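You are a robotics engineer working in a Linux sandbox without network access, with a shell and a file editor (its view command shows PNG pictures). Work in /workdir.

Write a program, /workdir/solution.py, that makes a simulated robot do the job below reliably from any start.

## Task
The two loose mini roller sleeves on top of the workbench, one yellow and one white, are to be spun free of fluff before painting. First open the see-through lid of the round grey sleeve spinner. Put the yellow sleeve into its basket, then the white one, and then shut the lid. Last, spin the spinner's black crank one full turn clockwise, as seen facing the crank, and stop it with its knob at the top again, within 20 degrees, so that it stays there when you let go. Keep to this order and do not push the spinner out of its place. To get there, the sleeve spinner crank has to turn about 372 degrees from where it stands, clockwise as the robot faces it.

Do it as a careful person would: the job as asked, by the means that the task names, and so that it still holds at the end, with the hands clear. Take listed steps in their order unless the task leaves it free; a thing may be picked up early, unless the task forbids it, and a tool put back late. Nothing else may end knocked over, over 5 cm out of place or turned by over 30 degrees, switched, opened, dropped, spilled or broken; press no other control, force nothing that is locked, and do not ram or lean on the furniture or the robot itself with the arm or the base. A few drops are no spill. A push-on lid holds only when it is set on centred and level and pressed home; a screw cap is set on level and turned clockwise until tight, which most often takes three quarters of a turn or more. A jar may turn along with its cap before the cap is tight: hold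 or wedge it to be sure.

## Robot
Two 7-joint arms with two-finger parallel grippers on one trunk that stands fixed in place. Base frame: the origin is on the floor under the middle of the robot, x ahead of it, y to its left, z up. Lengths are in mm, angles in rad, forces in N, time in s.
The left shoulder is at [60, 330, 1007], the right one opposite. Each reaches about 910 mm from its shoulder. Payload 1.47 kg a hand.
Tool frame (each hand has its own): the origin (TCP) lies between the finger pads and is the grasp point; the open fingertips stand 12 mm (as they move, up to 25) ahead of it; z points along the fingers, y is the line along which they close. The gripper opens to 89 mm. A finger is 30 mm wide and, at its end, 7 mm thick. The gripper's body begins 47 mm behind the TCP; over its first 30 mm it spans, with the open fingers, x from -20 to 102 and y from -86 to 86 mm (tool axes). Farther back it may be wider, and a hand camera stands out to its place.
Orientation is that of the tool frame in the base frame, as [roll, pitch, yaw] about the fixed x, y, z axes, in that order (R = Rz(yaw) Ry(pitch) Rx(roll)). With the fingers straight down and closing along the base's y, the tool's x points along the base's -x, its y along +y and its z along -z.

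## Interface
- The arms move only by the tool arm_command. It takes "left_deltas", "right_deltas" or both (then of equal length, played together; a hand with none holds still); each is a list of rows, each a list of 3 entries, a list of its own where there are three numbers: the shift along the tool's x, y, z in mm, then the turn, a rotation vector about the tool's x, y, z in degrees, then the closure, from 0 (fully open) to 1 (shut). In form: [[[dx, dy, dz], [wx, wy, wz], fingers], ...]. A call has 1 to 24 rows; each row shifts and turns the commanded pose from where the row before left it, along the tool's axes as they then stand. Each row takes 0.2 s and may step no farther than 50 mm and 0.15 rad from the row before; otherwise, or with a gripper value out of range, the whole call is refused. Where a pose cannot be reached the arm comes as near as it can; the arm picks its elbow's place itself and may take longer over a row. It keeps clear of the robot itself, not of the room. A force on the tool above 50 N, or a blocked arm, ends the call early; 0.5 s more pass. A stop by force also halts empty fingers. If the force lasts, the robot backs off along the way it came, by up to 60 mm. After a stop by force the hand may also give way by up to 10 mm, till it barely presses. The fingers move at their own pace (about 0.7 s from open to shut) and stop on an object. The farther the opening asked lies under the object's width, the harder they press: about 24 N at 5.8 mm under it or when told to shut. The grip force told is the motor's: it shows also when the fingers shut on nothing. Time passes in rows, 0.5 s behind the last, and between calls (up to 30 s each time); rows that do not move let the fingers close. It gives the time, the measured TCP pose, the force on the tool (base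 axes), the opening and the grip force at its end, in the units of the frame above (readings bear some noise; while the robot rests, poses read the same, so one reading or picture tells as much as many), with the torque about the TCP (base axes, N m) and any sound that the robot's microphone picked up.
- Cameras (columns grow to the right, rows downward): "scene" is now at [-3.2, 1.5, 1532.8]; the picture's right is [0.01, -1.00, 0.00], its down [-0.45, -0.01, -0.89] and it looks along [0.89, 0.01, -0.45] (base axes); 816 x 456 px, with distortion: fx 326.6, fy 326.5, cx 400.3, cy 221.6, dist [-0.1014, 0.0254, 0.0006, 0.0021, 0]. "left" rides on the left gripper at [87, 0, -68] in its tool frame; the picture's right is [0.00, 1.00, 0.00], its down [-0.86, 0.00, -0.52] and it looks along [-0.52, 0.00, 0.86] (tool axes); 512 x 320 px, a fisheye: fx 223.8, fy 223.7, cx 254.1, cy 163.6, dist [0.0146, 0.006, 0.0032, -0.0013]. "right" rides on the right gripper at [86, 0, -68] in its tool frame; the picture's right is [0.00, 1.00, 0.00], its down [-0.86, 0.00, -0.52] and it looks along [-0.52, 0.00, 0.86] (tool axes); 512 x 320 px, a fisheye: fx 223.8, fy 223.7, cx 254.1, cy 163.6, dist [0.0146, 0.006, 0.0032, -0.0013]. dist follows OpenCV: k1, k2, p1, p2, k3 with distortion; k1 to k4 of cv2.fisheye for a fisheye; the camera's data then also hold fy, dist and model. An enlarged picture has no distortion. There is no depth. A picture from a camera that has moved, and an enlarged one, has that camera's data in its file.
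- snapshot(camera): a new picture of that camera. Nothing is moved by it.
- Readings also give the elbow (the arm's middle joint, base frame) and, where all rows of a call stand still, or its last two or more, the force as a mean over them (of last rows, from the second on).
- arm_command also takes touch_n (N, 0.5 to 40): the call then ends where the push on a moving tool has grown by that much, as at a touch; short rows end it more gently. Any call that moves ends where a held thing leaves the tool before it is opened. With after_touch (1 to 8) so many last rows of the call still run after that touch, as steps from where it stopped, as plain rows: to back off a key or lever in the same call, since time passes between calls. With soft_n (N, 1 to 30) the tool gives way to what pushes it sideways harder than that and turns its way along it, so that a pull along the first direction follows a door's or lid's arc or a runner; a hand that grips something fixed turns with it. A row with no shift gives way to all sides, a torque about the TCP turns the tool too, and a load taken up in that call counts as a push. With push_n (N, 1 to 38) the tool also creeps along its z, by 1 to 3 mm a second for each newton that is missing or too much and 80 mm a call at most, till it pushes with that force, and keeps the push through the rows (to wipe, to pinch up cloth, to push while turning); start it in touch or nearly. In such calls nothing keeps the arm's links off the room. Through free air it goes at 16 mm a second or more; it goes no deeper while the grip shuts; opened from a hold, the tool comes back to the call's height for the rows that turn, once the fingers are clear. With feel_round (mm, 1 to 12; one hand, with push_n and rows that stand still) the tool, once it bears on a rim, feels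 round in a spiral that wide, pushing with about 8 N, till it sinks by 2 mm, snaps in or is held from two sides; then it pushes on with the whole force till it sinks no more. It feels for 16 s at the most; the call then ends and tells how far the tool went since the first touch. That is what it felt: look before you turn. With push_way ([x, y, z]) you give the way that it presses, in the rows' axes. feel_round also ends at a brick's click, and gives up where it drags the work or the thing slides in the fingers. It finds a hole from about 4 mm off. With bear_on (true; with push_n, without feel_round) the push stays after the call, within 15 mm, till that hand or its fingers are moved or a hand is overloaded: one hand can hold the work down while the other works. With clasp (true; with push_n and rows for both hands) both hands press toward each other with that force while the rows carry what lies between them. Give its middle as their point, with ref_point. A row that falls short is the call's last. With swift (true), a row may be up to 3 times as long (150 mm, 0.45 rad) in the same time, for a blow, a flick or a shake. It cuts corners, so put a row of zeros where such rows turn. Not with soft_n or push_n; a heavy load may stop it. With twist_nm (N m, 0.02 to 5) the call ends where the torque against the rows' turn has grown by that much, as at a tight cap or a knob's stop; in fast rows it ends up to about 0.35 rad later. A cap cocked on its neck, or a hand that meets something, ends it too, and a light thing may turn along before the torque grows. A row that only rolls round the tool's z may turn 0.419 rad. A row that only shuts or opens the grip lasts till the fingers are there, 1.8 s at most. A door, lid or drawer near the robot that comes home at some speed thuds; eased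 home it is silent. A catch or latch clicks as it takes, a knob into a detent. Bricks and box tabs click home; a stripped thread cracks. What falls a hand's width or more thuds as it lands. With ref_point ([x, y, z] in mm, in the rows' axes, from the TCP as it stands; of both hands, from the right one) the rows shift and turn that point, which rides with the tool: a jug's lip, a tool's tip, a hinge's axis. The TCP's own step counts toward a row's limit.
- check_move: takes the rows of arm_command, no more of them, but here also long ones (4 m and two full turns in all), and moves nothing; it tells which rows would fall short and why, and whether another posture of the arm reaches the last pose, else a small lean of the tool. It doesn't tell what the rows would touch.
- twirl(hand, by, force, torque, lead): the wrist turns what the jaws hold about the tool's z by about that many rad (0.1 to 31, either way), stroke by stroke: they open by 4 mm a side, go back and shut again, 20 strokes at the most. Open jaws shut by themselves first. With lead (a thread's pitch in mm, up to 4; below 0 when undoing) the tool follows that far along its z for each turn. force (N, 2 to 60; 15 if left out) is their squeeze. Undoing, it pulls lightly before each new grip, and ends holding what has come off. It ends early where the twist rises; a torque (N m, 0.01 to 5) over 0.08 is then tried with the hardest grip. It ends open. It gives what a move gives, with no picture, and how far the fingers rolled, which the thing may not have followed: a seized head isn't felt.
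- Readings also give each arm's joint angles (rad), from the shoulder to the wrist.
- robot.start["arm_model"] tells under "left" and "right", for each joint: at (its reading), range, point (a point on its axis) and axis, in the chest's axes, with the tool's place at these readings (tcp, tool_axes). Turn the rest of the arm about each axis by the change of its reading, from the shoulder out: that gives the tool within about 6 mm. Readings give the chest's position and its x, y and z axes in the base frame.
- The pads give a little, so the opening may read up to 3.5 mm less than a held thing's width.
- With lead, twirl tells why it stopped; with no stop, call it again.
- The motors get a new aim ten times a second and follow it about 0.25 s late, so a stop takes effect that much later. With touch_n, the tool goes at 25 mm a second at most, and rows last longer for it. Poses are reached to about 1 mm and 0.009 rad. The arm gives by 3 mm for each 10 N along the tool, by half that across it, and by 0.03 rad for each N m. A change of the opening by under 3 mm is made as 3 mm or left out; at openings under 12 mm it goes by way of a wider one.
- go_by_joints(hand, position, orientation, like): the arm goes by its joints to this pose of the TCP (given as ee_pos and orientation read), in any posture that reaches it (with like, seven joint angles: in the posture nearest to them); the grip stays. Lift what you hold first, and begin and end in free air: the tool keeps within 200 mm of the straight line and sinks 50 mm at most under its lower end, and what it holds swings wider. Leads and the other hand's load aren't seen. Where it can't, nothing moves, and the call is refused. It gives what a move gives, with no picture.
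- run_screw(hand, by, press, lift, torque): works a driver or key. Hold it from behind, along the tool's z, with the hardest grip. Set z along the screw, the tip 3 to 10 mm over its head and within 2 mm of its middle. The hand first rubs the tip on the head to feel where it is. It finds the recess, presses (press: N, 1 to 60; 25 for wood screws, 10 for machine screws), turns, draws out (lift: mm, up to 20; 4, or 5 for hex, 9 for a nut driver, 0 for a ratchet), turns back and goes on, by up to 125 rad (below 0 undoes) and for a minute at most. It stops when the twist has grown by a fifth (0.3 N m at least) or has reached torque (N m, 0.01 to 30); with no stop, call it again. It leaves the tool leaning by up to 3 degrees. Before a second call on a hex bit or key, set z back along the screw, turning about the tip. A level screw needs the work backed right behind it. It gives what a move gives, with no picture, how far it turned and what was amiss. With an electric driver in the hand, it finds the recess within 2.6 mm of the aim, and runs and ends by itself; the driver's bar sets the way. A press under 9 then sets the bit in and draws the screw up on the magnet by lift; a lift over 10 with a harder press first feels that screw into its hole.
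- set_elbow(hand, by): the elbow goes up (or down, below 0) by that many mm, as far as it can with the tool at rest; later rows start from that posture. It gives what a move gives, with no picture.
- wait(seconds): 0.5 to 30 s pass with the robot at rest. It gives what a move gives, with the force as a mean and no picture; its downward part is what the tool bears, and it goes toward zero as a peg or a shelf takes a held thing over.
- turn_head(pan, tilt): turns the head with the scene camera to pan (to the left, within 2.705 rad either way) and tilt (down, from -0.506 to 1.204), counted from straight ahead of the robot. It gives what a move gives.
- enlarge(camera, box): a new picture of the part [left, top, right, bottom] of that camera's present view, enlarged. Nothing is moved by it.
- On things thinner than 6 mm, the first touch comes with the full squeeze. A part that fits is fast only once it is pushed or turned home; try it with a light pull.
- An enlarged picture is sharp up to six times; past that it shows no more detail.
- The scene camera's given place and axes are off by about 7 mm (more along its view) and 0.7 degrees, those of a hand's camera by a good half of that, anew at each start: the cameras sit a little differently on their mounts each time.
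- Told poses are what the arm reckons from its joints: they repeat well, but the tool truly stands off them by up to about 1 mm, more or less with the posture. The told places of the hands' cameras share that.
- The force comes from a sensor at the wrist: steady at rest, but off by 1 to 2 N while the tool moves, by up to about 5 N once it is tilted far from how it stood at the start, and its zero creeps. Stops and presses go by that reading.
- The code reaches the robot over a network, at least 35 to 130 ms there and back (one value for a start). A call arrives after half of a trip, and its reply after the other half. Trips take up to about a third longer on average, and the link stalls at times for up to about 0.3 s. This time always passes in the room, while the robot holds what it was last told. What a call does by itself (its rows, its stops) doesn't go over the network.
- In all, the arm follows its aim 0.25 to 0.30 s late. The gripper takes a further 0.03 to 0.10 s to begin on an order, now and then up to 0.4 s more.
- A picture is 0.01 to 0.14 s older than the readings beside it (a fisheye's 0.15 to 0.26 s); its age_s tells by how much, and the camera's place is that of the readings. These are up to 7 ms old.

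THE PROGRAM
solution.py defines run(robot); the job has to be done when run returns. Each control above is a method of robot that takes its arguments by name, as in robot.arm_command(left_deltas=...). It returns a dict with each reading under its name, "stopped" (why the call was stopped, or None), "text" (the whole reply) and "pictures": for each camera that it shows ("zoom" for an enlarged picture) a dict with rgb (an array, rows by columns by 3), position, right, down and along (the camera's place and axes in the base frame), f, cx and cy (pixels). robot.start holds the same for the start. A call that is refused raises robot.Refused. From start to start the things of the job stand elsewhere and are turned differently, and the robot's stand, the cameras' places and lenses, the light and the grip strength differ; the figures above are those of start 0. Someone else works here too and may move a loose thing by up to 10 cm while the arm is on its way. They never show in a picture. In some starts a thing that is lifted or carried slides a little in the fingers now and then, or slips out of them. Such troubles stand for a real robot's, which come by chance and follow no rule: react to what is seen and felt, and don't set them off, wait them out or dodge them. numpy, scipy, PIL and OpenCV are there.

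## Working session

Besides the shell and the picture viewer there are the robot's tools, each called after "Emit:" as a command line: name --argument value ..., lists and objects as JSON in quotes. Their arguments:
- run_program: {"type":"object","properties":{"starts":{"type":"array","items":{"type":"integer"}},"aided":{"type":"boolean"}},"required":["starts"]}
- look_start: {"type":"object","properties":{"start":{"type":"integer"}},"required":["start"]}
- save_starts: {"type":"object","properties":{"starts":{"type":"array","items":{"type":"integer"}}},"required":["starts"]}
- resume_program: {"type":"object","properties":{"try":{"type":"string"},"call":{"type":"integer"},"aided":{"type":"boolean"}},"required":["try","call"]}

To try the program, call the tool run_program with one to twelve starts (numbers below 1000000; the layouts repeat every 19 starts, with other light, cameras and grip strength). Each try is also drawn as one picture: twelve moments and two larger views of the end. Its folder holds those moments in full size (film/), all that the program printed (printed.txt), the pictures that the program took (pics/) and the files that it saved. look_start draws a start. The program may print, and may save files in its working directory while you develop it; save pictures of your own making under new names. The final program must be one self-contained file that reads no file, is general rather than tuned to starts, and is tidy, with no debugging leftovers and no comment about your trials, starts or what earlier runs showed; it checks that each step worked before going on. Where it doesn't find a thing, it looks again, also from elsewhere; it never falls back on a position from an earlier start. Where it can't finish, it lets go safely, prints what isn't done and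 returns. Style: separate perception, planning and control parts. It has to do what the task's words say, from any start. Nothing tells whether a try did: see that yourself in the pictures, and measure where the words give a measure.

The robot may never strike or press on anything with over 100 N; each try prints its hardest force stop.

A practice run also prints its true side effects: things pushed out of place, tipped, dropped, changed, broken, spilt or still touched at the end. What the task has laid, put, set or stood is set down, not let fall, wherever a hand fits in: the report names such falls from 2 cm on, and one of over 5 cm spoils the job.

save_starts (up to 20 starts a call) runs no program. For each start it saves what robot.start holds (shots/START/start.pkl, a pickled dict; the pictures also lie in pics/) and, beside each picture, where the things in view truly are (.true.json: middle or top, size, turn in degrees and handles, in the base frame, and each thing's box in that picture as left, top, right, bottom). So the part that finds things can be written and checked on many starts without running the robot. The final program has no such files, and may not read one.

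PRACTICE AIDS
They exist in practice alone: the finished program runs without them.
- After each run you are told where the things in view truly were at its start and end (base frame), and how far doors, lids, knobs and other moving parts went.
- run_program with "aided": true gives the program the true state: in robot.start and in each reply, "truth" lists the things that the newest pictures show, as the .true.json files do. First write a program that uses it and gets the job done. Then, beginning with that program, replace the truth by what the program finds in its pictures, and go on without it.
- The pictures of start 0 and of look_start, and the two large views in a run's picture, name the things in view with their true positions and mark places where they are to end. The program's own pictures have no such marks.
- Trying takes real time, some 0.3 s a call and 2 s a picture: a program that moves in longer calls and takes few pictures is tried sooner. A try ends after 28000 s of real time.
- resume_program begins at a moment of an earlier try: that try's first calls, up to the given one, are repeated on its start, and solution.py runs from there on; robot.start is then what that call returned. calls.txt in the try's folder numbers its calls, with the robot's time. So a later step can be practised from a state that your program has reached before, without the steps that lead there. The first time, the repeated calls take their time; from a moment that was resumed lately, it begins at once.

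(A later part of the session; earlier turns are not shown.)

```bash
cd /workdir && cat src/50_job.py src/40_control.py
```

```text
# ======================================================================================================
# The job
# ======================================================================================================

MOST_ATTEMPTS, MOST_TROUBLES, MOST_ROUTES = 20, 6, 5
SURVEY_ANGLES = np.radians([(-35, 55, -45), (35, 55, 45), (0, 35, 0)])
SEARCH_PLACES = [(-60, 300, 0), (200, 280, 0), (-220, 0, 0), (-60, -300, 0), (-60, 560, 0), (260, 0, 0), (200, -280, 0)]
FULL_TURN, CRANK_TOLERANCE = 2 * pi, radians(10)
OPEN_TOLERANCE, SHUT_TOLERANCE = radians(9), radians(1.5)


class Job:
    """Each step is an attempt that looks first. It tells that its step is done, or else works toward that."""

    def __init__(self, robot):
        self.robot = robot
        self.planner = Planner(robot.start)
        self.arms = {side: Arm(robot, side, self.planner.chains[side]) for side in SIDES}
        self.eyes = Eyes(robot)
        self.spinner = None
        self.on_bench, self.in_basket = {}, {}  # sleeves by colour; those in the basket in the spinner's frame
        self.handled = set()  # the colours that a hand has gone for
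        self.crank_near = 0.0

    def steps(self):
        return [("finding the spinner", self.survey),
                ("opening the lid", partial(self.swing_lid, LID_OPEN)),
                ("putting the yellow sleeve in", partial(self.put_in, "yellow")),
                ("putting the white sleeve in", partial(self.put_in, "white")),
                ("shutting the lid", partial(self.swing_lid, 0.0)),
                ("turning the crank", self.turn_crank)]

    def persist(self, attempt):
        self.planner.tried.clear()
        troubles = 0
        for _ in range(MOST_ATTEMPTS):
            try:
                if attempt():
                    return
            except (Trouble, self.robot.Refused):
                troubles += 1
                if troubles == MOST_TROUBLES:
                    raise
        raise Trouble("the attempts did not lead to it")

    def let_go(self):
        """Stands a held sleeve on the bench, opens the hands and takes them out of the way."""
        for arm in self.arms.values():
            with suppress(Trouble, self.robot.Refused):
                if arm.holds():
                    self.stand(arm, self.plan_bench(arm, arm.load))
            with suppress(Trouble, self.robot.Refused):
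                arm.release(max(arm.width, SLEEVE_RELEASE))
                if self.spinner:
                    self.move(arm, PARKED)

    # ---- getting about

    def room(self, without=None):
        sleeves = [sleeve for colour, sleeve in self.on_bench.items() if colour != without]
        sleeves += [sleeve.out_of(self.spinner.origin, self.spinner.axes) for sleeve in self.in_basket.values()]
        return Room(self.spinner, tuple(sleeves))

    def best_plan(self, options_for, room, sides=SIDES):
        """The cheapest plan of one of the arms, or None; options_for gives the options of an arm."""
        arms = [self.arms[side] for side in sides]
        plans = [self.planner.choose(arm.side, options_for(arm), room, arm.joints) for arm in arms]
        return min(filter(None, plans), key=lambda plan: plan.cost, default=None)

    def move(self, arm, goal):
        """Withdraws along a straight line, crosses over by the joints, and comes in along a straight line."""
        if np.abs(goal - arm.joints).max() < 0.2:
            return
        passage = Passage(self.planner, arm.side, self.room(), arm.width, arm.load)
        way_out, way_in = passage.lobby(arm.joints), passage.lobby(goal)
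        if np.abs(way_out - arm.joints).max() > 0.01:
            arm.glide(way_out)
        if not any(arm.travel(passage.route(arm.joints, way_in)) for _ in range(MOST_ROUTES)):
            raise Trouble(f"the {arm.side} arm does not keep to its way")
        if np.abs(way_in - goal).max() > 0.01:
            arm.glide(goal)

    def go_to_start(self, plan):
        """Parks the other arm and takes the plan's arm to the plan's first waypoint."""
        self.planner.tried.append(plan.path[-1].place)
        arm = self.arms[plan.side]
        self.move(self.arms[other_side(plan.side)], PARKED)
        self.move(arm, plan.joints[0])
        arm.follow(plan.path[:1])
        return arm

    # ---- looking

    def look_from(self, target, distance, angles, sides=SIDES):
        """Brings a hand's camera to face a target, and gives its arm, or None if none gets there."""
        room = self.room()
        options = look_options(room, target, distance, *angles)
        plan = self.best_plan(lambda arm: options, room, sides)
        return plan and self.go_to_start(plan)

    def survey(self):
        """Finds the spinner, then sees it from several sides, which also shows how the cameras sit."""
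        for arm in self.arms.values():
            if self.spinner:
                self.move(arm, PARKED)
            else:
                arm.travel([PARKED])
        self.spinner = self.eyes.find_spinner()
        self.note_standing_sleeves()
        views = [self.eyes.close_view(self.spinner)]
        for side, angles in product(SIDES, SURVEY_ANGLES + X * self.spinner.yaw):
            arm = self.look_from(self.spinner.origin + Z * 110, 400, angles, [side])
            if arm:
                views.append(self.eyes.close_view(self.spinner, arm))
        self.spinner = self.eyes.calibrate(views, self.spinner)
        return True

    def note_standing_sleeves(self):
        """Gives the colours that were seen. The other sleeves stay in the way where they were seen last."""
        found = {c: self.eyes.standing_sleeve(c, self.spinner) for c in COLOURS if c not in self.in_basket}
        found = {colour: sleeve for colour, sleeve in found.items() if sleeve}
        self.on_bench.update(found)
        return set(found)

    def overlook(self):
        """Clears the view and takes stock with the scene camera. Gives the colours that stand on the bench."""
        for arm in self.arms.values():
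            self.move(arm, PARKED)
        self.spinner = self.eyes.track_spinner(self.spinner)
        return self.note_standing_sleeves()

    def note_in_basket(self, arm, colour):
        sleeve = self.eyes.sleeve_in_basket(arm, colour, self.spinner)
        if sleeve:
            self.in_basket[colour] = sleeve.into(self.spinner.origin, self.spinner.axes)
            self.on_bench.pop(colour, None)
        return sleeve is not None

    def search(self, colour):
        """Looks for a sleeve from above, where one that lies end on to the robot cannot pass for one that stands."""
        def look_down_on(target, distance):
            return self.look_from(target, distance, (heading_of(target), radians(70), 0.0))

        if colour in self.handled and colour not in self.on_bench:
            arm = look_down_on(self.spinner.origin + Z * BASKET_FLOOR, 330)
            if arm and self.note_in_basket(arm, colour):
                return
        last_seen = [self.on_bench[colour].centre] if colour in self.on_bench else []
        for target in (*last_seen, *self.eyes.places_to_search(colour, self.spinner),
                       *self.spinner.to_base(SEARCH_PLACES)):
            arm = look_down_on(target, 360)
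            sleeve = arm and self.eyes.sleeve_on_bench(arm, colour, self.spinner, target)
            if sleeve:
                self.on_bench[colour] = sleeve
                return
        raise Trouble(f"the {colour} sleeve is nowhere to be seen")

    # ---- the lid

    def lid_is_at(self, goal):
        return abs(self.spinner.lid - goal) < (OPEN_TOLERANCE if goal else SHUT_TOLERANCE)

    def swing_lid(self, goal):
        self.overlook()
        if self.lid_is_at(goal):
            return True
        room = self.room()
        options = lid_options(room, goal)
        plan = self.best_plan(lambda arm: options, replace(room, with_lid=False))
        if plan is None:
            raise Trouble("the lid is out of reach")
        arm = self.go_to_start(plan)
        stand_off, first, *arc, _ = plan.path
        if not (self.eyes.spinner_in_place(arm, self.spinner) and arm.can_follow([stand_off, first, *arc])):
            return False
        if arm.follow([first], opening=TAB_CLEAR, touch=8):
            arm.grip(TAB_FORK)
            if arm.follow(arc, step=15, swing=0.06) and goal == 0:
                arm.follow([lid_waypoint(self.spinner, plan.detail, radians(-2.5))], step=2, touch=5)
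                arm.follow(arc[-1:])
            self.spinner = replace(self.spinner, lid=lid_at(self.spinner, arm.pose))
        arm.grip(TAB_CLEAR)
        arm.back_off(75)
        return False

    # ---- the sleeves

    def put_in(self, colour):
        if colour in self.in_basket:
            return True
        arm = next((arm for arm in self.arms.values() if arm.holds()), None)
        standing = self.overlook()
        if arm is None:
            if not self.lid_is_at(LID_OPEN):
                self.swing_lid(LID_OPEN)
                return False
            if colour in self.handled or colour not in standing:
                self.search(colour)
            if colour in self.in_basket:
                return True
            arm = self.pick(colour)
        if arm is None:
            return False
        plan = self.plan_basket(arm, arm.load)
        if plan:
            return self.stand(arm, plan) and self.note_in_basket(arm, colour)
        plan = self.plan_bench(arm, arm.load)
        if self.stand(arm, plan):
            self.on_bench[colour] = Sleeve(plan.detail.foot + Z * SLEEVE_HALF, Z)
        return False

    def plan_basket(self, arm, load, count=500):
        room = self.room()
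        options = basket_options(room, load, arm.chain, not self.in_basket, count)
        return self.best_plan(lambda _: options, room, [arm.side])

    def plan_bench(self, arm, load):
        room = self.room()
        shoulders = np.array([chain.shoulder for chain in self.planner.chains.values()])
        spots = self.eyes.bare_spots(relay_spots(self.spinner, shoulders))
        return self.best_plan(lambda _: bench_options(room, load, arm.chain, spots), room, [arm.side])

    def plan_pick(self, colour):
        """A plan for a grip that does for the basket, else for one that does for standing the sleeve elsewhere."""
        room, sleeve = self.room(without=colour), self.on_bench[colour]
        for tilts, plan_next in ((BASKET_TILTS, partial(self.plan_basket, count=200)), (BENCH_TILTS, self.plan_bench)):
            def options_for(arm):
                options = []
                for tilt in tilts:
                    picks = pick_options(room, sleeve, arm.chain, tilt)
                    onward = picks and plan_next(arm, held_sleeve(tilt))
                    if onward:
                        options += [pick._replace(cost=pick.cost + onward.cost) for pick in picks]
                return options

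            plan = self.best_plan(options_for, room)
            if plan:
                return plan
        return None

    def roll_into_reach(self, colour):
        """Rolls a lying sleeve a little way under the fingertips, where the hand has no room to take it."""
        room, sleeve = self.room(without=colour), self.on_bench[colour]
        plan = None if sleeve.upright else self.best_plan(lambda arm: roll_options(room, sleeve, arm.chain), room)
        if plan is None:
            raise Trouble(f"the {colour} sleeve is out of reach")
        arm = self.go_to_start(plan)
        _, over, begin, end, clear = plan.path
        if arm.follow([over], step=15, touch=6):
            arm.follow([begin._replace(place=begin.place - Z * 6)], step=2, touch=3)
            if arm.stopped:
                pressed = arm.place - Z * ROLL_PRESS - begin.place
                arm.follow([w._replace(place=w.place + pressed) for w in (begin, end)], step=4, touch=25)
        arm.follow([clear._replace(place=arm.place + clear.place - end.place)], step=15)

    def pick(self, colour):
        """Closes in on a sleeve, with a look at each stop, and lifts it. Gives the arm that holds it, or None."""
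        self.handled.add(colour)
        plan = self.plan_pick(colour)
        if plan is None:
            self.roll_into_reach(colour)
            return None
        arm, grasp = self.go_to_start(plan), plan.detail
        for stop in (1, 2, 2):
            sleeve = self.eyes.sleeve_ahead(arm, colour, grasp.sleeve, self.spinner)
            if sleeve:
                grasp = grasp._replace(sleeve=sleeve)
            elif grasp.sleeve.upright:  # one that lies shows only its shaded end here, so the look from above holds
                break
            if not arm.follow([pick_path(grasp)[stop]], step=15, touch=8):
                break
        else:
            arm.load = held_sleeve(grasp.tilt)
            if arm.holds():
                del self.on_bench[colour]
                arm.follow(pick_path(grasp)[3:], step=15)
                return arm if arm.holds() else None
        arm.follow(plan.path[:1], opening=arm.opening)
        return None

    def stand(self, arm, plan):
        """Lowers the held sleeve till it is felt to stand, lets go and withdraws. Tells whether it came to that."""
        if plan is None:
            raise Trouble("there is no place to stand the sleeve")
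        self.go_to_start(plan)
        if not (arm.holds() and self.eyes.spinner_in_place(arm, self.spinner)):
            return False
        *descent, down = plan.path[:6]
        if arm.follow(descent[1:], step=15, touch=6):
            arm.follow([down._replace(place=down.place - Z * HOVER)], step=2, touch=3)
        stands = arm.stopped and np.linalg.norm(arm.place - down.place) < SLEEVE_WIDTH + 4
        if not (arm.holds() and stands):
            passed = [waypoint for waypoint in descent[1:] if waypoint.place[2] > arm.place[2]]
            arm.follow([*passed[::-1], descent[0]], step=15, opening=arm.opening)
            return False
        arm.release(SLEEVE_RELEASE)
        arm.follow([backed_off(arm.pose, distance, SLEEVE_RELEASE) for distance in (40, 120)], step=15)
        return True

    # ---- the crank

    def turn_crank(self):
        """Turns the crank by half a turn at a time, as it rests only at the bottom and at the top."""
        self.overlook()
        if self.spinner.lid > 2 * SHUT_TOLERANCE:
            raise Trouble("the lid has come open")
        begin = self.crank_near + wrap(self.spinner.crank - self.crank_near)
        if abs(FULL_TURN - begin) < CRANK_TOLERANCE:
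            return True
        end = min(pi * np.floor(begin / pi + 1.3), FULL_TURN)
        whole_turns = FULL_TURN * np.floor((begin + end) / 2 / FULL_TURN)
        room = self.room()
        options = crank_options(room, begin - whole_turns, end - whole_turns)
        plan = self.best_plan(lambda arm: options, room)
        if plan is None:
            raise Trouble("the crank is out of reach")
        arm = self.go_to_start(plan)
        stand_off, first, *arc, _ = plan.path
        if not (self.eyes.spinner_in_place(arm, self.spinner) and arm.can_follow([stand_off, first, *arc])):
            return False
        if arm.follow([first], opening=stand_off.opening, touch=8):
            self.crank_near = (begin + end) / 2
            arm.grip(first.opening)
            if arm.follow(arc[:-1], step=6, swing=0.12, touch=14):
                arm.follow(arc[-1:], step=2, touch=14)
            arm.rest()
            self.spinner = replace(self.spinner, crank=crank_at(self.spinner, arm.pose))
        arm.grip(arm.opening + KNOB_CLEAR)
        arm.back_off(85)
        return False


def run(robot):
    job = Job(robot)
    steps = job.steps()
    for index, (_, attempt) in enumerate(steps):
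        try:
            job.persist(attempt)
        except (Trouble, robot.Refused) as trouble:
            job.let_go()
            print(f"Not done: {', '.join(name for name, _ in steps[index:])}. Reason: {trouble}.")
            return
    print("Done: both sleeves are in the spinner, its lid is shut and its crank has gone round once.")
# ======================================================================================================
# Control
# ======================================================================================================

MOST_ROWS = 24
SQUEEZED_SLEEVE = 10.0
LONGEST_LEG = np.array([0.55, 0.55, 0.65, 0.65, 0.8, 0.8, 1.1])


class Arm:
    """Moves one arm and its fingers. Every move starts from the measured pose."""

    def __init__(self, robot, side, chain):
        self.robot, self.side, self.chain = robot, side, chain
        self.read(robot.start)
        self.opening = self.width
        self.load = None  # the held sleeve, in the tool frame

    def read(self, reply):
        self.place = np.array(reply[f"{self.side}_ee_pos"], float)
        self.axes = Rotation.from_euler("xyz", reply[f"{self.side}_orientation"]).as_matrix()
        self.joints = np.array(reply[f"{self.side}_joint angles"], float)
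        self.width = reply[f"{self.side}_grip_width"]
        self.stopped = reply["stopped"]

    @property
    def pose(self):
        return Waypoint(self.place, self.axes, self.width)

    def rest(self):
        self.read(self.robot.wait(seconds=0.5))

    def rows(self, path, step, swing, opening):
        """Rows through the waypoints, with their openings unless one is given for all."""
        points = [Waypoint(self.place, self.axes, self.opening)]
        for waypoint in path:
            last = points[-1]
            count = ceil(max(np.linalg.norm(waypoint.place - last.place) / step,
                             np.linalg.norm(turn_between(last.axes, waypoint.axes)) / swing, 1))
            points += [between(last, waypoint, (index + 1) / count) for index in range(count)]
        return [[(a.axes.T @ (b.place - a.place)).tolist(), np.degrees(turn_between(a.axes, b.axes)).tolist(),
                 float(np.clip(1 - (b.opening if opening is None else opening) / FULL_OPENING, 0, 1))]
                for a, b in zip(points, points[1:])]

    def can_follow(self, path):
        rows = self.rows(path, np.inf, np.inf, self.opening)
        return "every row is in reach" in self.robot.check_move(**{f"{self.side}_deltas": rows})["text"]

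    def follow(self, path, step=25.0, swing=0.1, opening=None, touch=None):
        """Runs through the waypoints, and tells whether it got to the last one. A load stays gripped."""
        opening = 0.0 if self.load else opening
        rows = self.rows(path, step, swing, opening)
        guard = {"touch_n": touch} if touch else {}
        for first in range(0, len(rows), MOST_ROWS):
            self.read(self.robot.arm_command(**{f"{self.side}_deltas": rows[first:first + MOST_ROWS]}, **guard))
            if self.stopped:
                self.opening = self.width if opening is None else opening
                return False
        self.opening = path[-1].opening if opening is None else opening
        return (np.linalg.norm(path[-1].place - self.place) < 5
                and np.linalg.norm(turn_between(self.axes, path[-1].axes)) < 0.05)

    def grip(self, opening):
        """Drives the fingers to an opening, and tells the one at which they stand."""
        self.follow([self.pose] * 2, opening=opening)
        return self.width

    def release(self, opening):
        self.load = None
        self.grip(opening)

    def holds(self):
        """Feels whether the load is between the fingers; they open if it is not."""
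        if self.load and self.grip(0.0) < SQUEEZED_SLEEVE:
            self.release(SLEEVE_RELEASE)
        return self.load is not None

    def back_off(self, distance):
        self.follow([backed_off(self.pose, distance)], opening=self.opening)

    def glide(self, postures):
        """Takes the tool along straight lines through its poses at the postures."""
        poses = zip(*self.chain.pose(postures))
        self.follow([Waypoint(*pose, self.opening) for pose in poses], 30, 0.12, self.opening)
        self.check_unhindered()

    def travel(self, postures):
        """Goes through the postures by the joints, in short legs, and tells whether the arm kept to them."""
        for goal in postures:
            count = ceil((np.abs(goal - self.joints) / LONGEST_LEG).max() + 1e-6)
            for joints in np.linspace(self.joints, goal, count + 1)[1:]:
                self.go_to_posture(joints)
                if np.abs(self.joints - joints).max() > 0.7:
                    return False
        return True

    def go_to_posture(self, joints):
        place, axes = (part[0] for part in self.chain.pose(joints))
        try:
            self.read(self.robot.go_by_joints(hand=self.side, position=place.tolist(), like=joints.tolist(),
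                                              orientation=Rotation.from_matrix(axes).as_euler("xyz").tolist()))
            self.check_unhindered()
        except self.robot.Refused:
            self.glide(np.linspace(self.joints, joints, 5)[1:])

    def check_unhindered(self):
        if self.stopped:
            raise Trouble(f"the {self.side} arm was stopped on its way: {self.stopped}")
```

```bash
cd /workdir && sed -n 1,340p src/30_plan.py
```

```text
# ======================================================================================================
# Planning: room to move in
# ======================================================================================================

def build_hand_balls():
    """Balls that cover a hand: x, y, z, radius, and the share by which each follows its finger."""
    balls = []
    for side in (-1, 1):
        finger = [(x, 3.5, -3.5, 3.5) for x in (-11.5, 0, 11.5)]
        finger += [(x, 5.5, z, 5.5) for x in (-10, 0, 10) for z in (-15, -26, -37)]
        finger += [(x, y, z, 9) for x in (-5, 5) for y, z in ((12, -47), (24, -58))]
        balls += [(x, side * y, z, r, side, 1) for x, y, z, r in finger]
        balls += [(0, side * 43, -72, 9, side * 0.75, 1), (0, side * 52, -72, 9, side * 0.2, 0)]
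    body = [(x, y, -55, 8) for x in (-14, 14) for y in (-38, -19, 0, 19, 38)]
    body += [(x, y, -70, 14) for x in (-10, 10) for y in (-34, -11, 11, 34)]
    body += [(0, y, -95, 28) for y in (-20, 0, 20)] + [(0, y, -125, 34) for y in (-10, 10)]
    body += [(0, 0, z, 40) for z in (-160, -200, -240, -280)] + [(0, 42, -162, 10)]
    body += [(-50, y, z, 8) for y in (-10, 10) for z in (-87, -100, -113)]
    body += [(89, 0, -82, 21), (65, 0, -102, 9), (45, 0, -116, 9)]
    return np.array(balls + [(*ball, 0, 0) for ball in body], float)


HAND_BALLS = build_hand_balls()


def hand_balls(opening):
    """Centres, in the tool frame, of the hand's balls at one opening or at several."""
    opening = np.asarray(opening, float)[..., None]
    x, y, z, _, sideways, forward = HAND_BALLS.T
    return np.stack([x + 0 * opening, y + sideways * opening / 2, z + forward * fingertip_reach(opening)], -1)


def sleeve_balls(sleeve):
    """Centres and radii of balls that cover a sleeve."""
    across = axes_from(sleeve.axis, X if abs(sleeve.axis[0]) < 0.9 else Y)
    rim = level(np.arange(8) * pi / 4) @ across.T * (SLEEVE_RADIUS - 3)
    rims = np.concatenate([rim + sleeve.axis * end * (SLEEVE_HALF - 3) for end in (-1, 1)])
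    core = np.linspace(-32, 32, 6)[:, None] * sleeve.axis
    return sleeve.centre + np.concatenate([rims, core]), np.r_[[3.5] * len(rims), [SLEEVE_RADIUS] * len(core)]


@dataclass(frozen=True)
class Room:
    """What a hand has to keep clear of. The part that it works on is left out."""
    spinner: Spinner
    sleeves: tuple = ()
    with_lid: bool = True
    with_knob: bool = True
    headroom: float = 0.0

    def distance(self, points):
        own = self.spinner.to_own(points)
        radius, height = np.hypot(own[..., 0], own[..., 1]), own[..., 2]
        outside = radius - BAND_RADIUS
        gaps = [height, slab_distance(height - self.headroom, BASE_LOW[0] - 100 - own[..., 0]),
                box_distance(own, BASE_LOW, BASE_HIGH),
                box_distance(own, HINGE_LOW, HINGE_HIGH), slab_distance(outside, height - BASKET_FLOOR),
                rod_distance(own, CRANK_AXIS + X * (CRANK_FRONT + 10), X, CRANK_RADIUS + 10, 10)]
        for inside, top in ((DRUM_INSIDE, DRUM_TOP), (BASKET_INSIDE, BASKET_TOP), (RIB_INSIDE, RIB_TOP)):
            gaps.append(slab_distance(np.maximum(inside - radius, outside), height - top))
        if self.with_lid:
            shut = swing_with_lid(own, -self.spinner.lid)
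            gaps += [rod_distance(shut, Z * (LID_TOP - 4), Z, LID_RADIUS, 4), box_distance(shut, TAB_LOW, TAB_HIGH)]
        if self.with_knob:
            middle = knob_place(self.spinner.crank, (KNOB_ROOT + KNOB_END) / 2)
            gaps.append(rod_distance(own, middle, X, KNOB_RADIUS, (KNOB_ROOT - KNOB_END) / 2))
        gaps += [rod_distance(points, s.centre, s.axis, SLEEVE_RADIUS, SLEEVE_HALF) for s in self.sleeves]
        return np.minimum.reduce(gaps)

    def gap(self, places, axes, centres, radii):
        """Least distance of balls that ride on the tool, for each pose of the tool."""
        points = places[..., None, :] + centres @ np.swapaxes(axes, -1, -2)
        return (self.distance(points) - radii).min(-1)

    def hand_gap(self, path):
        places, axes, openings = (np.array(part) for part in zip(*path))
        return self.gap(places, axes, hand_balls(openings), HAND_BALLS[:, 3]).min()

    def load_gap(self, path, load):
        """Least distance of a held sleeve, which is given in the tool frame."""
        places, axes, _ = (np.array(part) for part in zip(*path))
        return self.gap(places, axes, *sleeve_balls(load)).min()


# ======================================================================================================
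# Planning: postures of an arm
# ======================================================================================================

LONGEST_STRETCH = 641.0
WRIST_BEHIND_TCP, WRIST_OFFSET = 247.0, 76.0
NECK_RADIUS, NECK_TOP, HOUSING_OFFSET, HOUSING_RADIUS = 70.0, 1620.0, 65.0, 76.0
OWN_SHOULDER_RADIUS, OTHER_SHOULDER_RADIUS = 58.0, 76.0
COARSE_HAND = np.array([[0, 0, -20, 55], [0, 0, -90, 55], [0, 0, -170, 45], [0, 0, -260, 45], [89, 0, -82, 25],
                        [-45, 0, -100, 20]])
PARKED = np.array([0.35, -1.0, -0.55, 1.45, -0.5, 2.4, -1.2])  # out to the side, clear of the scene camera's view


class Chain:
    """An arm's kinematics, for many sets of joint angles at once."""

    def __init__(self, start, side):
        model = start["arm_model"][side]
        self.chest, chest_axes = np.array(start["chest position"], float), np.array(start["chest axes"], float)
        self.home = np.array(model["at"], float)
        self.low, self.high = np.array(model["range"], float).T
        self.points = np.array(model["point"]) @ chest_axes + self.chest
        self.pivots = unit(np.array(model["axis"]) @ chest_axes)
        self.tcp = np.array(model["tcp"]) @ chest_axes + self.chest
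        tool = np.array(model["tool_axes"]) @ chest_axes
        self.tool = axes_from(tool[2], tool[0])
        self.crosses = np.cross(np.eye(3), self.pivots[:, None])
        self.shoulder = self.points[1]
        self.ball_links, self.ball_points, self.ball_radii = self.build_balls()

    def build_balls(self):
        """Balls that cover the links; the elbow's comes first and the wrist's second."""
        shoulder, upper, elbow, wrist = self.points[1:5]
        forearm = self.pivots[4] * (self.pivots[4] @ (elbow - wrist))
        balls = [(2, elbow, 95), (4, wrist, 55), (2, (shoulder + upper) / 2, 75), (2, upper, 75)]
        balls += [(3, wrist + share * forearm, 62) for share in (0.4, 0.6, 0.8, 1.0)]
        balls += [(4, wrist + share * forearm + side * self.pivots[5], 48)
                  for share in (0, 0.2) for side in (-45, 45)]
        return (np.array(part) for part in zip(*balls))

    def links(self, joints):
        """Rotation and shift of each link from where it lies at the home posture."""
        angles = np.reshape(joints, (-1, 7)) - self.home
        rotation, shift, rotations, shifts = np.eye(3), 0.0, [], []
        for angle, cross, point in zip(angles.T[..., None, None], self.crosses, self.points):
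            turned = rotation @ (np.eye(3) + np.sin(angle) * cross + (1 - np.cos(angle)) * (cross @ cross))
            shift, rotation = shift + (rotation - turned) @ point, turned
            rotations.append(rotation)
            shifts.append(shift)
        return np.stack(rotations, 1), np.stack(shifts, 1)

    def pose(self, joints):
        rotations, shifts = self.links(joints)
        return rotations[:, 6] @ self.tcp + shifts[:, 6], rotations[:, 6] @ self.tool

    def balls(self, joints):
        rotations, shifts = self.links(joints)
        return np.einsum("nkab,kb->nka", rotations[:, self.ball_links], self.ball_points) + shifts[:, self.ball_links]

    def pose_and_jacobian(self, joints):
        """The Jacobian comes transposed, with shifts in units of 300 mm."""
        rotations, shifts = self.links(joints)
        place = rotations[:, 6] @ self.tcp + shifts[:, 6]
        pivots = np.einsum("njab,jb->nja", rotations, self.pivots)
        points = np.einsum("njab,jb->nja", rotations, self.points) + shifts
        jacobian = np.concatenate([np.cross(pivots, place[:, None] - points) / 300, pivots], 2)
        return place, rotations[:, 6] @ self.tool, jacobian

    def solve(self, places, axes, joints, steps, shy=0.0):
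        """Joint angles near the given ones that reach the poses, and which do. Shy ones leave their limits."""
        middle, half = (self.low + self.high) / 2, (self.high - self.low) / 2
        for step in range(steps + 1):
            place, tool, jacobian = self.pose_and_jacobian(joints)
            error = np.concatenate([(places - place) / 300,
                                    Rotation.from_matrix(axes @ np.swapaxes(tool, 1, 2)).as_rotvec()], 1)
            if step == steps:
                return joints, np.linalg.norm(error, axis=1) < 0.004
            drift = -shy * (step < steps - 5) * ((joints - middle) / half) ** 5
            wanted = error - np.einsum("nja,nj->na", jacobian, drift)
            damped = np.swapaxes(jacobian, 1, 2) @ jacobian + 5e-4 * np.eye(6)
            change = drift + (jacobian @ np.linalg.solve(damped, wanted[..., None]))[..., 0]
            change /= np.maximum(1, np.abs(change).max(1, keepdims=True) / 0.5)
            joints = np.clip(joints + change, self.low, self.high)

    def stretch(self, path):
        """The least length from shoulder to wrist that the farthest waypoint calls for."""
        places, axes, _ = (np.array(part) for part in zip(*path))
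        offset = places - WRIST_BEHIND_TCP * axes[:, :, 2] - self.shoulder
        along = np.einsum("nk,nk->n", offset, axes[:, :, 2])
        across = np.sqrt(np.maximum((offset ** 2).sum(1) - along ** 2, 0))
        return np.hypot(along, across - WRIST_OFFSET).max()

    def housing(self, joints):
        """Where the motor that stands out of the shoulder is."""
        return self.shoulder + self.links(joints)[0][:, 0] @ self.pivots[1] * HOUSING_OFFSET * self.pivots[0, 2]


Plan = namedtuple("Plan", "cost side path joints detail")
Option = namedtuple("Option", "cost path detail", defaults=(None,))


class Planner:
    """Chooses the posture of an arm for a path of its tool. The other arm is taken to be parked."""

    def __init__(self, start):
        self.chains = {side: Chain(start, side) for side in SIDES}
        self.random = np.random.default_rng(0)
        self.tried = []  # where the paths that were tried for the present step end

    def body_gap(self, side, joints):
        """Least distance of an arm's forearm and hand from the rest of the robot."""
        chain, other = self.chains[side], self.chains[other_side(side)]
        place, axes = chain.pose(joints)
        outer = chain.ball_links >= 3
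        hand = place[:, None] + COARSE_HAND[:, :3] @ np.swapaxes(axes, 1, 2)
        points = np.concatenate([chain.balls(joints)[:, outer], hand], 1)
        radii = np.r_[chain.ball_radii[outer], COARSE_HAND[:, 3]]
        gaps = [rod_distance(points, shoulder * [1, 1, 0], Z, radius, shoulder[2] + 70) for shoulder, radius
                in ((chain.shoulder, OWN_SHOULDER_RADIUS), (other.shoulder, OTHER_SHOULDER_RADIUS))]
        gaps.append(rod_distance(points, chain.chest * [1, 1, 0], Z, NECK_RADIUS, NECK_TOP))
        balls = [*zip(other.balls(PARKED)[0], other.ball_radii), (other.housing(PARKED), HOUSING_RADIUS),
                 (chain.housing(joints)[:, None], HOUSING_RADIUS)]
        gaps += [np.linalg.norm(points - centre, axis=-1) - radius for centre, radius in balls]
        return (np.minimum.reduce(gaps) - radii).min(1)

    def posture_cost(self, side, joints, room):
        """Grows near joint limits, obstacles and singular postures and with a low elbow; infinite where unfit."""
        chain = self.chains[side]
        balls = chain.balls(joints)
        margin = np.minimum(joints - chain.low, chain.high - joints).min(1)
        gap = np.minimum((room.distance(balls) - chain.ball_radii).min(1), self.body_gap(side, joints))
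        stretch = np.linalg.norm(balls[:, 1] - chain.shoulder, axis=1)
        elbow = balls[:, 0, 2] - chain.shoulder[2]
        agility = np.linalg.svd(chain.pose_and_jacobian(joints)[2], compute_uv=False)[:, -1]
        cost = (3 * np.maximum(0.45 - margin, 0) + np.maximum(50 - gap, 0) / 50 + np.maximum(130 - elbow, 0) / 150
                + np.maximum(stretch - 615, 0) / 40 + 4 * np.maximum(0.2 - agility, 0))
        return np.where((margin > 0.1) & (gap > 5) & (stretch < LONGEST_STRETCH + 2), cost, np.inf)

    def choose(self, side, options, room, now, batch=16):
        """The cheapest plan among options with paths of equal length, or None. What was tried costs more."""
        def staleness(path):
            return sum(np.exp(-np.linalg.norm(path[-1].place - place) / 25) for place in self.tried)

        options = sorted((o._replace(cost=o.cost + staleness(o.path)) for o in options
                          if self.chains[side].stretch(o.path) < LONGEST_STRETCH), key=lambda o: o.cost)
        best = None
        for first in range(0, len(options), batch):
            if best and best.cost < options[first].cost + 0.6 + 0.01 * first:
                break
            plan = self.choose_among(side, options[first:first + batch], room, now)
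            if plan and (best is None or plan.cost < best.cost):
                best = plan
        return best

    def choose_among(self, side, options, room, now, seeds=40):
        chain = self.chains[side]
        owner = np.repeat(np.arange(len(options)), seeds)
        places = np.array([[w.place for w in o.path] for o in options])
        axes = np.array([[w.axes for w in o.path] for o in options])
        joints = self.random.uniform([0, -1.2, -1.2, 0.8, -2.6, -1.2, -2.8], [0, 0.8, 1.2, 2.4, 2.6, 2.2, 2.8],
                                     (len(owner), 7))
        bearing = np.array([heading_of(p - chain.shoulder) for p in places[:, 0]])
        joints[:, 0] = bearing[owner] * chain.pivots[0, 2] + self.random.normal(0, 0.7, len(owner))
        joints[::seeds] = now
        joints, reached = chain.solve(places[owner, 0], axes[owner, 0], joints, 45, shy=0.2)
        tracks, worst = joints[:, None], np.zeros(len(owner))
        for index in range(places.shape[1]):
            if index:
                joints, reached = chain.solve(places[owner, index], axes[owner, index], tracks[:, -1], 8)
                reached &= np.abs(joints - tracks[:, -1]).max(1) < 1.0
                tracks = np.concatenate([tracks, joints[:, None]], 1)
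            worst = np.maximum(worst, self.posture_cost(side, joints, room))
            fit = reached & np.isfinite(worst)
            if not fit.any():
                return None
            owner, tracks, worst = owner[fit], tracks[fit], worst[fit]
        cost = (np.array([o.cost for o in options])[owner] + worst + 0.04 * np.abs(tracks[:, 0] - now).sum(1)
                + 0.03 * np.abs(np.diff(tracks[..., :6], axis=1)).sum((1, 2)))
        best = int(np.argmin(cost))
        option = options[owner[best]]
        return Plan(cost[best], side, option.path, tracks[best], option.detail)


# ======================================================================================================
# Planning: ways through free air
# ======================================================================================================

SAFE_GAP, HEADROOM, HINDMOST = 35.0, 130.0, -70.0
CARRYING_LINE = -50.0  # in the spinner's frame
STRAYS = np.concatenate([level(np.arange(count) * 2 * pi / count) * radius - Z * 50
                         for count, radius in ((1, 0), (7, 50), (13, 95), (19, 140))])


class Passage:
    """Finds the way of an arm from one posture to another, with its fingers and its load as they are."""

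    def __init__(self, planner, side, room, opening, load):
        self.planner, self.side, self.room, self.opening, self.load = planner, side, room, opening, load
        self.chain, self.random = planner.chains[side], planner.random

    def gap(self, joints, headroom=0.0):
        """Least distance of arm, hand and load from the room and the robot, for each posture."""
        room, (place, axes) = replace(self.room, headroom=headroom), self.chain.pose(joints)
        gaps = [(room.distance(self.chain.balls(joints)) - self.chain.ball_radii).min(1),
                self.planner.body_gap(self.side, joints) + 15,
                room.gap(place, axes, hand_balls(self.opening), HAND_BALLS[:, 3])]
        if self.load:
            gaps.append(room.gap(place, axes, *sleeve_balls(self.load)))
        return np.minimum.reduce(gaps)

    def leeway(self, joints):
        """The gap that is left, high over the bench, if a move by the joints strays as far as it may."""
        place = self.chain.pose(joints)[0]
        return np.minimum.reduce([self.gap(joints, HEADROOM), self.room.distance(place[:, None] + STRAYS).min(1),
                                  place[:, 0] - HINDMOST])

    def overhang(self, places):
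        """How far a load is carried out toward the bench's front edge."""
        return bool(self.load) * np.maximum(CARRYING_LINE - self.room.spinner.to_own(places)[:, 0], 0)

    def lobby(self, joints):
        """A posture with leeway that the tool withdraws to in a straight line; with a load, upward and inward."""
        place, axes = self.chain.pose(joints)
        ways = np.array([Z] + [level(heading) * cos(rise) + Z * sin(rise)
                               for heading, rise in product(np.arange(12) * pi / 6, (0.2, 0.6, 0.85, 1.1, 1.35))])
        first_gap, best = self.gap(joints)[0], (np.inf, joints)
        joints = np.tile(joints, (len(ways), 1))
        for distance in range(0, 450, 20):
            joints, fit = self.chain.solve(place + ways * distance, axes, joints, 6)
            fit &= self.gap(joints) > min(first_gap - 6 + distance / 12, SAFE_GAP)
            if not fit.any():
                break
            ways, joints = ways[fit], joints[fit]
            cost = (distance / 250 + bool(self.load) * distance * np.hypot(*ways.T[:2]) / 150
                    + self.overhang(place + ways * distance) / 60
                    + np.minimum(self.planner.posture_cost(self.side, joints, self.room), 10) / 3
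                    + np.maximum(SAFE_GAP + 10 - self.leeway(joints), 0) / 12)
            best = min(best, (cost.min(), joints[cost.argmin()]), key=lambda pair: pair[0])
        return best[1]

    def route(self, now, goal):
        """Postures with leeway to pass on straight lines in joint space, ending with the goal."""
        ends = np.array([now, goal])
        need_at_ends = self.leeway(ends) - 8

        def advance(a, b):
            """The last free posture on the line from a to b, and whether that is b."""
            line = np.linspace(a, b, int(np.abs(b - a).max() / 0.05) + 3)
            need = np.minimum(need_at_ends + 45 * np.abs(line[:, None] - ends).max(2), SAFE_GAP).min(1)
            free = self.leeway(line) >= need
            return (b, True) if free.all() else (line[int(0.7 * np.argmin(free))], False)

        if advance(now, goal)[1]:
            return [goal]
        ways = [self.straightened(way, advance) for way in islice(self.explore(now, goal, advance), 6)]
        if not ways:
```

```bash
cd /workdir && sed -n 341,674p src/30_plan.py
```

```text
            raise Trouble(f"no free way was found for the {self.side} arm")
        return self.tightened(min(ways, key=self.length), advance)[1:]

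    def explore(self, now, goal, advance):
        """Grows a random tree from either end, and yields the ways along which the two meet."""
        def grow(tree, target):
            branch = min(tree, key=lambda way: np.linalg.norm(way[-1] - target))
            end, arrived = advance(branch[-1], target)
            tree.append(branch + [end])
            return arrived

        trees = ([[now]], [[goal]])
        for index in range(1500):
            growing, other = trees[index % 2], trees[1 - index % 2]
            spread = self.random.uniform(0.1, 0.4 + min(index / 500, 0.6))
            grow(growing, self.somewhere_between(now, goal, spread))
            if grow(other, growing[-1][-1]):
                yield trees[0][-1] + trees[1][-1][-2::-1]

    def somewhere_between(self, a, b, spread):
        joints = a + self.random.uniform() * (b - a) + self.random.normal(0, spread, 7)
        return np.clip(joints, self.chain.low + 0.2, self.chain.high - 0.2)

    def length(self, way):
        """The turns of the joints count, and so does the way of the tool, the more so with a load."""
        line = np.concatenate([np.linspace(a, b, 5) for a, b in zip(way, way[1:])])
        places = self.chain.pose(line)[0]
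        turns, shifts = (np.linalg.norm(np.diff(points, axis=0), axis=1).sum() for points in (line, places))
        return turns + shifts / (150 if self.load else 600) + self.overhang(places).max() / 60

    def straightened(self, way, advance):
        """The way without the postures that can be left out."""
        if len(way) < 3:
            return way
        farthest = next((index for index in range(len(way) - 1, 1, -1) if advance(way[0], way[index])[1]), 1)
        return [way[0], *self.straightened(way[farthest:], advance)]

    def tightened(self, way, advance):
        """The way with its bends drawn in as far as they stay free."""
        for index in [*range(1, len(way) - 1)] * 80:
            before, bend, after = way[index - 1:index + 2]
            nearer = bend + self.random.uniform(0, 0.5) * (self.somewhere_between(before, after, 0.1) - bend)
            if (self.length([before, nearer, after]) < self.length([before, bend, after])
                    and advance(before, nearer)[1] and advance(nearer, after)[1]):
                way[index] = nearer
        return way


# ======================================================================================================
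# Planning: paths of the tool
# ======================================================================================================

def at_fingertips(tips, axes, opening):
    """The waypoint that puts the middle between the fingertips at a point."""
    return Waypoint(tips - axes[:, 2] * fingertip_reach(opening), axes, opening)


def backed_off(waypoint, distance, opening=None):
    return Waypoint(waypoint.place - waypoint.axes[:, 2] * distance, waypoint.axes, opening or waypoint.opening)


def between(a, b, share):
    return Waypoint(a.place + share * (b.place - a.place), a.axes @ turn(turn_between(a.axes, b.axes), share),
                    a.opening + share * (b.opening - a.opening))


def look_options(room, target, distance, heading, elevation, roll=0.0):
    """Poses from which a hand camera sees a target above its fingers, as nearly as can be from the given angles."""
    options = []
    for offsets in np.radians(list(product(range(-60, 61, 15), (-15, 0, 15, 30), (-20, 0, 20)))):
        toward, down, rolled = np.array([heading, elevation, roll]) + offsets
        along = level(toward) * cos(down) - Z * sin(down)
        axes = axes_from(along, level(toward) * sin(down) + Z * cos(down)) @ turn(Z, rolled) @ turn(Y, CAMERA_PITCH)
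        path = [Waypoint(target - along * distance - axes @ CAMERA_PLACE, axes, FULL_OPENING)]
        if room.hand_gap(path) > 45:
            options.append(Option(1.5 * np.linalg.norm(offsets), path))
    return options


TAB_FORK, TAB_CLEAR = 20.0, 46.0


def lid_waypoint(spinner, slants, lid):
    """The tab lies loosely between the pads.

    The fingers point along the hinge, but slanted toward the drum by the two angles when shut and when open.
    """
    slant = np.interp(lid, [0, LID_OPEN], slants)
    axes = axes_from([cos(slant), -sin(slant), 0], Y + X * sin(slant))
    tips = np.array([6 * cos(slant), BAND_RADIUS + 5 + FINGER_HALF_WIDTH * cos(slant), HINGE[2]])
    return at_fingertips(spinner.to_base(swing_with_lid(tips, lid)), spinner.axes @ turn(X, lid) @ axes, TAB_FORK)


def lid_at(spinner, waypoint):
    """The angle of a lid whose tab lies between the pads."""
    _, left, up = spinner.to_own(waypoint.place) - HINGE
    return np.arctan2(up, left)


def lid_path(spinner, slants, goal):
    """Stand-off, the arc from the lid's angle to the goal, and a stand-off again."""
    arc = [lid_waypoint(spinner, slants, lid) for lid in np.linspace(spinner.lid, goal, 11)]
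    return [backed_off(arc[0], 75, TAB_CLEAR), *arc, backed_off(arc[-1], 75, TAB_CLEAR)]


def lid_options(room, goal):
    options = []
    for slants in np.radians(list(product((0, 8, 20, 35, 50, 65), (0, 8, 20, 35)))):
        path = lid_path(room.spinner, slants, goal)
        if replace(room, with_lid=False).hand_gap(path) > 2:
            options.append(Option(0.6 * np.abs(slants - radians(8)).sum(), path, slants))
    return options


KNOB_PLAY, KNOB_CLEAR, KNOB_INSERTION = 3.0, 22.0, 32.0
KNOB_SKIN = np.array([[x, KNOB_RADIUS * cos(a), KNOB_RADIUS * sin(a)]
                      for x in np.arange(KNOB_END, KNOB_ROOT, 1.5) for a in np.arange(24) * pi / 12])
Fork = namedtuple("Fork", "dip swerve sway lag")


def crank_waypoint(spinner, fork, crank, play=KNOB_PLAY):
    """The knob lies loosely between the pads.

    The knob is fixed to the crank, so it would roll out of a firm grip. The hand rolls along with the crank
    instead, within the fork's lag, so that a pad always faces the knob's way; near the bench it stays level.
    """
    from_bottom = crank - pi
    roll = from_bottom - fork.lag * np.tanh(from_bottom / fork.lag)
    along = level(fork.swerve - fork.sway * sin(crank)) * cos(fork.dip) - Z * sin(fork.dip)
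    axes = axes_from(along, Z) @ turn(Z, roll)
    tips = knob_place(crank, KNOB_END + KNOB_INSERTION)
    skin = (KNOB_SKIN + knob_place(crank, 0) - tips) @ axes
    for depth in range(0, -20, -1):
        held = skin[skin[:, 2] < depth, :2]
        low, high = held.min(0), held.max(0)
        middle, opening = np.r_[(low + high) / 2, depth], high[1] - low[1] + 2 * play
        corner = np.abs(axes[0, :2]) @ [FINGER_HALF_WIDTH, opening / 2 + FINGER_THICKNESS]
        if tips[0] + axes[0] @ middle + corner < CRANK_FRONT - 3:
            break
    tips = tips + axes @ middle
    lowest = tips[2] - FINGER_HALF_WIDTH * abs(axes[2, 0]) - (opening / 2 + FINGER_THICKNESS) * abs(axes[2, 1])
    if lowest < 6:
        tips = tips + axes[:, 0] * (6 - lowest) / axes[2, 0]
    return at_fingertips(spinner.to_base(tips), spinner.axes @ axes, opening)


def crank_at(spinner, waypoint):
    """The angle of a crank whose knob lies between the fingertips."""
    tips = waypoint.place + waypoint.axes[:, 2] * (fingertip_reach(waypoint.opening) - KNOB_INSERTION / 2)
    _, left, up = spinner.to_own(tips) - CRANK_AXIS
    return np.arctan2(-left, up)


def crank_path(spinner, fork, begin, end):
    """Stand-off, a stroke of the crank, and a stand-off again."""
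    count = ceil(abs(end - begin) / radians(19)) + 1
    arc = [crank_waypoint(spinner, fork, crank) for crank in np.linspace(begin, end, max(count, 2))]
    first, last = (backed_off(w, 85, w.opening + KNOB_CLEAR) for w in (arc[0], arc[-1]))
    return [first, *arc, last]


def knob_overlap(spinner, waypoint, way):
    """How far the finger that pushes the knob along a way, given in the spinner's frame, lies along the knob."""
    across = spinner.axes.T @ waypoint.axes[:, 1]
    tips = spinner.to_own(waypoint.place + waypoint.axes[:, 2] * fingertip_reach(waypoint.opening))
    return tips[0] - np.sign(across @ way) * across[0] * waypoint.opening / 2 - KNOB_END


def crank_options(room, begin, end):
    options = []
    for angles in product((26, 34, 42), (0, -12, 12, -24, 24, -34, 34, -42, 42, -50, 50), (0, 12, 20), (30, 42)):
        fork = Fork(*np.radians(angles))
        path = crank_path(room.spinner, fork, begin, end)
        overlap = np.inf
        for waypoint, crank in zip(path[1:-1], np.linspace(begin, end, len(path) - 2)):
            way = np.sign(end - begin) * np.array([0, -cos(crank), -sin(crank)])
            if way[2] > -0.4:
                overlap = min(overlap, knob_overlap(room.spinner, waypoint, way))
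            else:
                overlap = min(overlap, knob_overlap(room.spinner, waypoint, -way) + 8)
        if overlap > 0 and replace(room, with_knob=False).hand_gap(path) > 3:
            options.append(Option((max(24 - overlap, 0) / 14) ** 2 + fork.lag + fork.sway - radians(30), path, fork))
    return options


SLEEVE_WIDTH, SLEEVE_CLEAR, SLEEVE_RELEASE = 2 * SLEEVE_RADIUS, 70.0, 47.0
GRIP_DEPTH, GRIP_PAST_AXIS = 30.0, 6.0
BASKET_TILTS, BENCH_TILTS = np.radians([10, 20, 25, 30, 35, 40, 45]), np.radians([-50, 20, 35, 45, 55, 65, 75])
Grasp = namedtuple("Grasp", "sleeve tilt ahead opening lift")


def held_sleeve(tilt):
    """A sleeve in the tool frame, held at one end and at an angle to the fingers; its axis points to that end."""
    axis, ahead = X * sin(tilt) - Z * cos(tilt), X * cos(tilt) + Z * sin(tilt)
    tips = Z * fingertip_reach(SLEEVE_WIDTH)
    return Sleeve(tips - ahead * GRIP_PAST_AXIS * np.sign(tilt) - axis * (SLEEVE_HALF - GRIP_DEPTH), axis)


def holding(load, centre, axis, ahead, opening=SLEEVE_WIDTH):
    """The waypoint that gives a held sleeve a centre and an axis, with the hand's camera to the side ahead."""
    axes = axes_from(axis, ahead) @ axes_from(load.axis, X + Z * 0.5).T
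    return Waypoint(centre - axes @ load.centre, axes, opening)


def pick_path(grasp):
    """Two stand-offs, the fingers round the sleeve, and the lift."""
    around = holding(held_sleeve(grasp.tilt), grasp.sleeve.centre, grasp.sleeve.axis, grasp.ahead, grasp.opening)
    lifted = Waypoint(around.place + grasp.lift, around.axes, SLEEVE_WIDTH)
    return [backed_off(around, 95), backed_off(around, 45), around, lifted]


def pick_options(room, sleeve, chain, tilt):
    """Ways to take a sleeve, which is not among the room's, with the fingers at an angle to it."""
    bearing, distance = heading_of(sleeve.centre - chain.shoulder), np.hypot(*(sleeve.centre - chain.shoulder)[:2])
    lift = Z * 60 - level(bearing) * np.interp(distance, [650, 750], [0, 25])  # at arm's length it comes nearer, too
    if sleeve.upright:
        stances = [(sleeve, level(bearing + s) * np.sign(tilt), abs(s) / 2) for s in np.radians(np.arange(-90, 91, 15))]
    else:
        stances = [(replace(sleeve, axis=end * sleeve.axis), -Z * np.sign(tilt), 0.0) for end in (-1, 1)]
        lift += 10 * level(heading_of(sleeve.centre - room.spinner.origin))
    options = []
    for (stance, ahead, cost), opening in product(stances, (SLEEVE_CLEAR, 54.0)):
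        grasp = Grasp(stance, tilt, ahead, opening, lift)
        path = pick_path(grasp)
        gripping = path[2]._replace(opening=SLEEVE_WIDTH)
        gap = min(room.hand_gap([*path, gripping]), room.load_gap(path[3:], held_sleeve(tilt)))
        if gap > 2.5 and chain.stretch(path) < LONGEST_STRETCH:
            options.append(Option(cost + max(25 - gap, 0) / 20 + (SLEEVE_CLEAR - opening) / 50, path, grasp))
    return options


ROLL_STROKE, ROLL_PRESS = 26.0, 3.0


def roll_path(sleeve, way, axes):
    """Stand-off, over a lying sleeve, on it, a stroke that rolls it along a way under the shut fingers, and up."""
    edge = axes[:, 0] * np.sign(axes[:, 0] @ way)
    top = sleeve.centre + unit(Z - edge * edge[2]) * SLEEVE_RADIUS + Z * FINGER_THICKNESS * abs(axes[2, 1])
    begin, end = top - edge * ROLL_STROKE / 2, top + (edge / 2 + way) * ROLL_STROKE
    over, *stroke = (at_fingertips(tips, axes, 0.0) for tips in (begin + Z * 12, begin, end, end + Z * 40))
    return [backed_off(over, 70), over, *stroke]


def roll_options(room, sleeve, chain):
    """Ways to roll a lying sleeve, which is not among the room's, into the open and toward an arm."""
    def clearance(centre):
        return room.distance(centre + Z * 40 + np.linspace(-SLEEVE_HALF, SLEEVE_HALF, 5)[:, None] * sleeve.axis).min()

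    options = []
    for way in (np.cross(sleeve.axis, Z), np.cross(Z, sleeve.axis)):
        onward = sleeve.centre + way * 2 * ROLL_STROKE
        gain = clearance(onward) - clearance(sleeve.centre)
        for lean, slant, facing in product(np.radians([0, 10, 20, 30]), np.radians(range(-60, 61, 15)), (-1, 1)):
            axes = turn(np.cross(Z, way), lean) @ turn(way, slant) @ axes_from(-Z, way * facing)
            path = roll_path(sleeve, way, axes)
            gap = room.hand_gap(path)
            if gain > -3 and gap > 2.5:
                cost = np.linalg.norm(onward - chain.shoulder) / 100 - gain / 15 + 2 * lean + abs(slant) / 2
                options.append(Option(cost + max(15 - gap, 0) / 15, path))
    return options


Drop = namedtuple("Drop", "foot heading lean swing short rise")
HOVER = 28.0


def place_path(load, drop):
    """High over the spot, down to a hover, standing on the spot, and away with open fingers.

    The sleeve comes swung foot first and short of its spot where the arm would not reach otherwise.
    """
    ahead = level(drop.heading)

    def standing(foot, lean, opening=SLEEVE_WIDTH):
        axis = Z * cos(lean) - ahead * sin(lean)
        centre = foot + axis * SLEEVE_HALF + Z * SLEEVE_RADIUS * abs(sin(lean))
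        return holding(load, centre, axis, ahead, opening)

    over = standing(drop.foot + Z * drop.rise - ahead * drop.short, drop.lean + drop.swing)
    hover, down = standing(drop.foot + Z * HOVER, drop.lean), standing(drop.foot, drop.lean, SLEEVE_RELEASE)
    return [over, *(between(over, hover, share) for share in (0.25, 0.5, 0.75)), hover, down,
            backed_off(down, 40), backed_off(down, 120)]


def basket_options(room, load, chain, leave_room, count):
    """Ways to stand a held sleeve in the basket; the first one goes to the far side to leave room."""
    random = np.random.default_rng(0)
    bearing = heading_of(room.spinner.origin - chain.shoulder)
    others, room = room.sleeves, replace(room, sleeves=tuple(s for s in room.sleeves if s.upright))

    def crowding(foot):
        """A fallen sleeve may be brushed aside, but it is better left alone."""
        gaps = [rod_distance(foot + Z * SLEEVE_RADIUS, s.centre, s.axis, SLEEVE_WIDTH, SLEEVE_HALF + SLEEVE_RADIUS)
                for s in others]
        return 5 - min([5, *gaps])

    options = []
    for _ in range(count):
        forward = random.uniform(20, 36) if leave_room else random.uniform(-44, 44)
        sideways = random.normal(0, 5 if leave_room else random.choice([12, 30]))
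        foot = room.spinner.origin + level(bearing) * forward + level(bearing + pi / 2) * sideways + Z * BASKET_FLOOR
        swerve = random.normal(0, 0.2)
        lean = random.choice([0, 0, radians(random.uniform(-9, 9))])
        drop = Drop(foot, bearing + swerve, lean, radians(random.choice([0, 0, 10, 20, 30])), random.uniform(0, 45),
                    DRUM_TOP - BASKET_FLOOR + 35)
        path = place_path(load, drop)
        stretch = chain.stretch(path)
        if stretch > LONGEST_STRETCH:
            continue
        gap = min(room.hand_gap(path), room.load_gap(path[:5], load))
        if gap > 4:
            cost = (max(16 - gap, 0) / 6 + 4 * abs(lean) + 0.4 * drop.swing + 0.3 * abs(swerve)
                    + max(stretch - 615, 0) / 80 + leave_room * max(30 - forward, 0) / 15 + crowding(foot) / 4)
            options.append(Option(cost, path, drop))
    return options


def relay_spots(spinner, shoulders):
    """Spots beside the spinner for setting a sleeve down to take it anew, handiest first."""
    spots = spinner.to_base([(x, y, 0) for x in range(-100, 61, 20) for y in range(220, 421, 20)])
    reach = np.linalg.norm(spots[:, None, :2] - shoulders[:, :2], axis=2)
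    awkward = np.abs(reach.min(1) - 480) + 0.5 * np.maximum(reach.max(1) - 680, 0)
    return spots[np.argsort(awkward)]


def bench_options(room, load, chain, spots):
    """Ways to stand a held sleeve on one of the spots, the earlier the better."""
    options = []
    for (rank, foot), swerve in product(enumerate(spots[:30]), np.radians([0, -20, 20, -40, 40])):
        drop = Drop(foot, heading_of(foot - chain.shoulder) + swerve, 0.0, 0.0, 0.0, 80.0)
        path = place_path(load, drop)
        if min(room.hand_gap(path), room.load_gap(path[:5], load)) > 20:
            options.append(Option(0.03 * rank + 0.5 * abs(swerve), path, drop))
    return options
```

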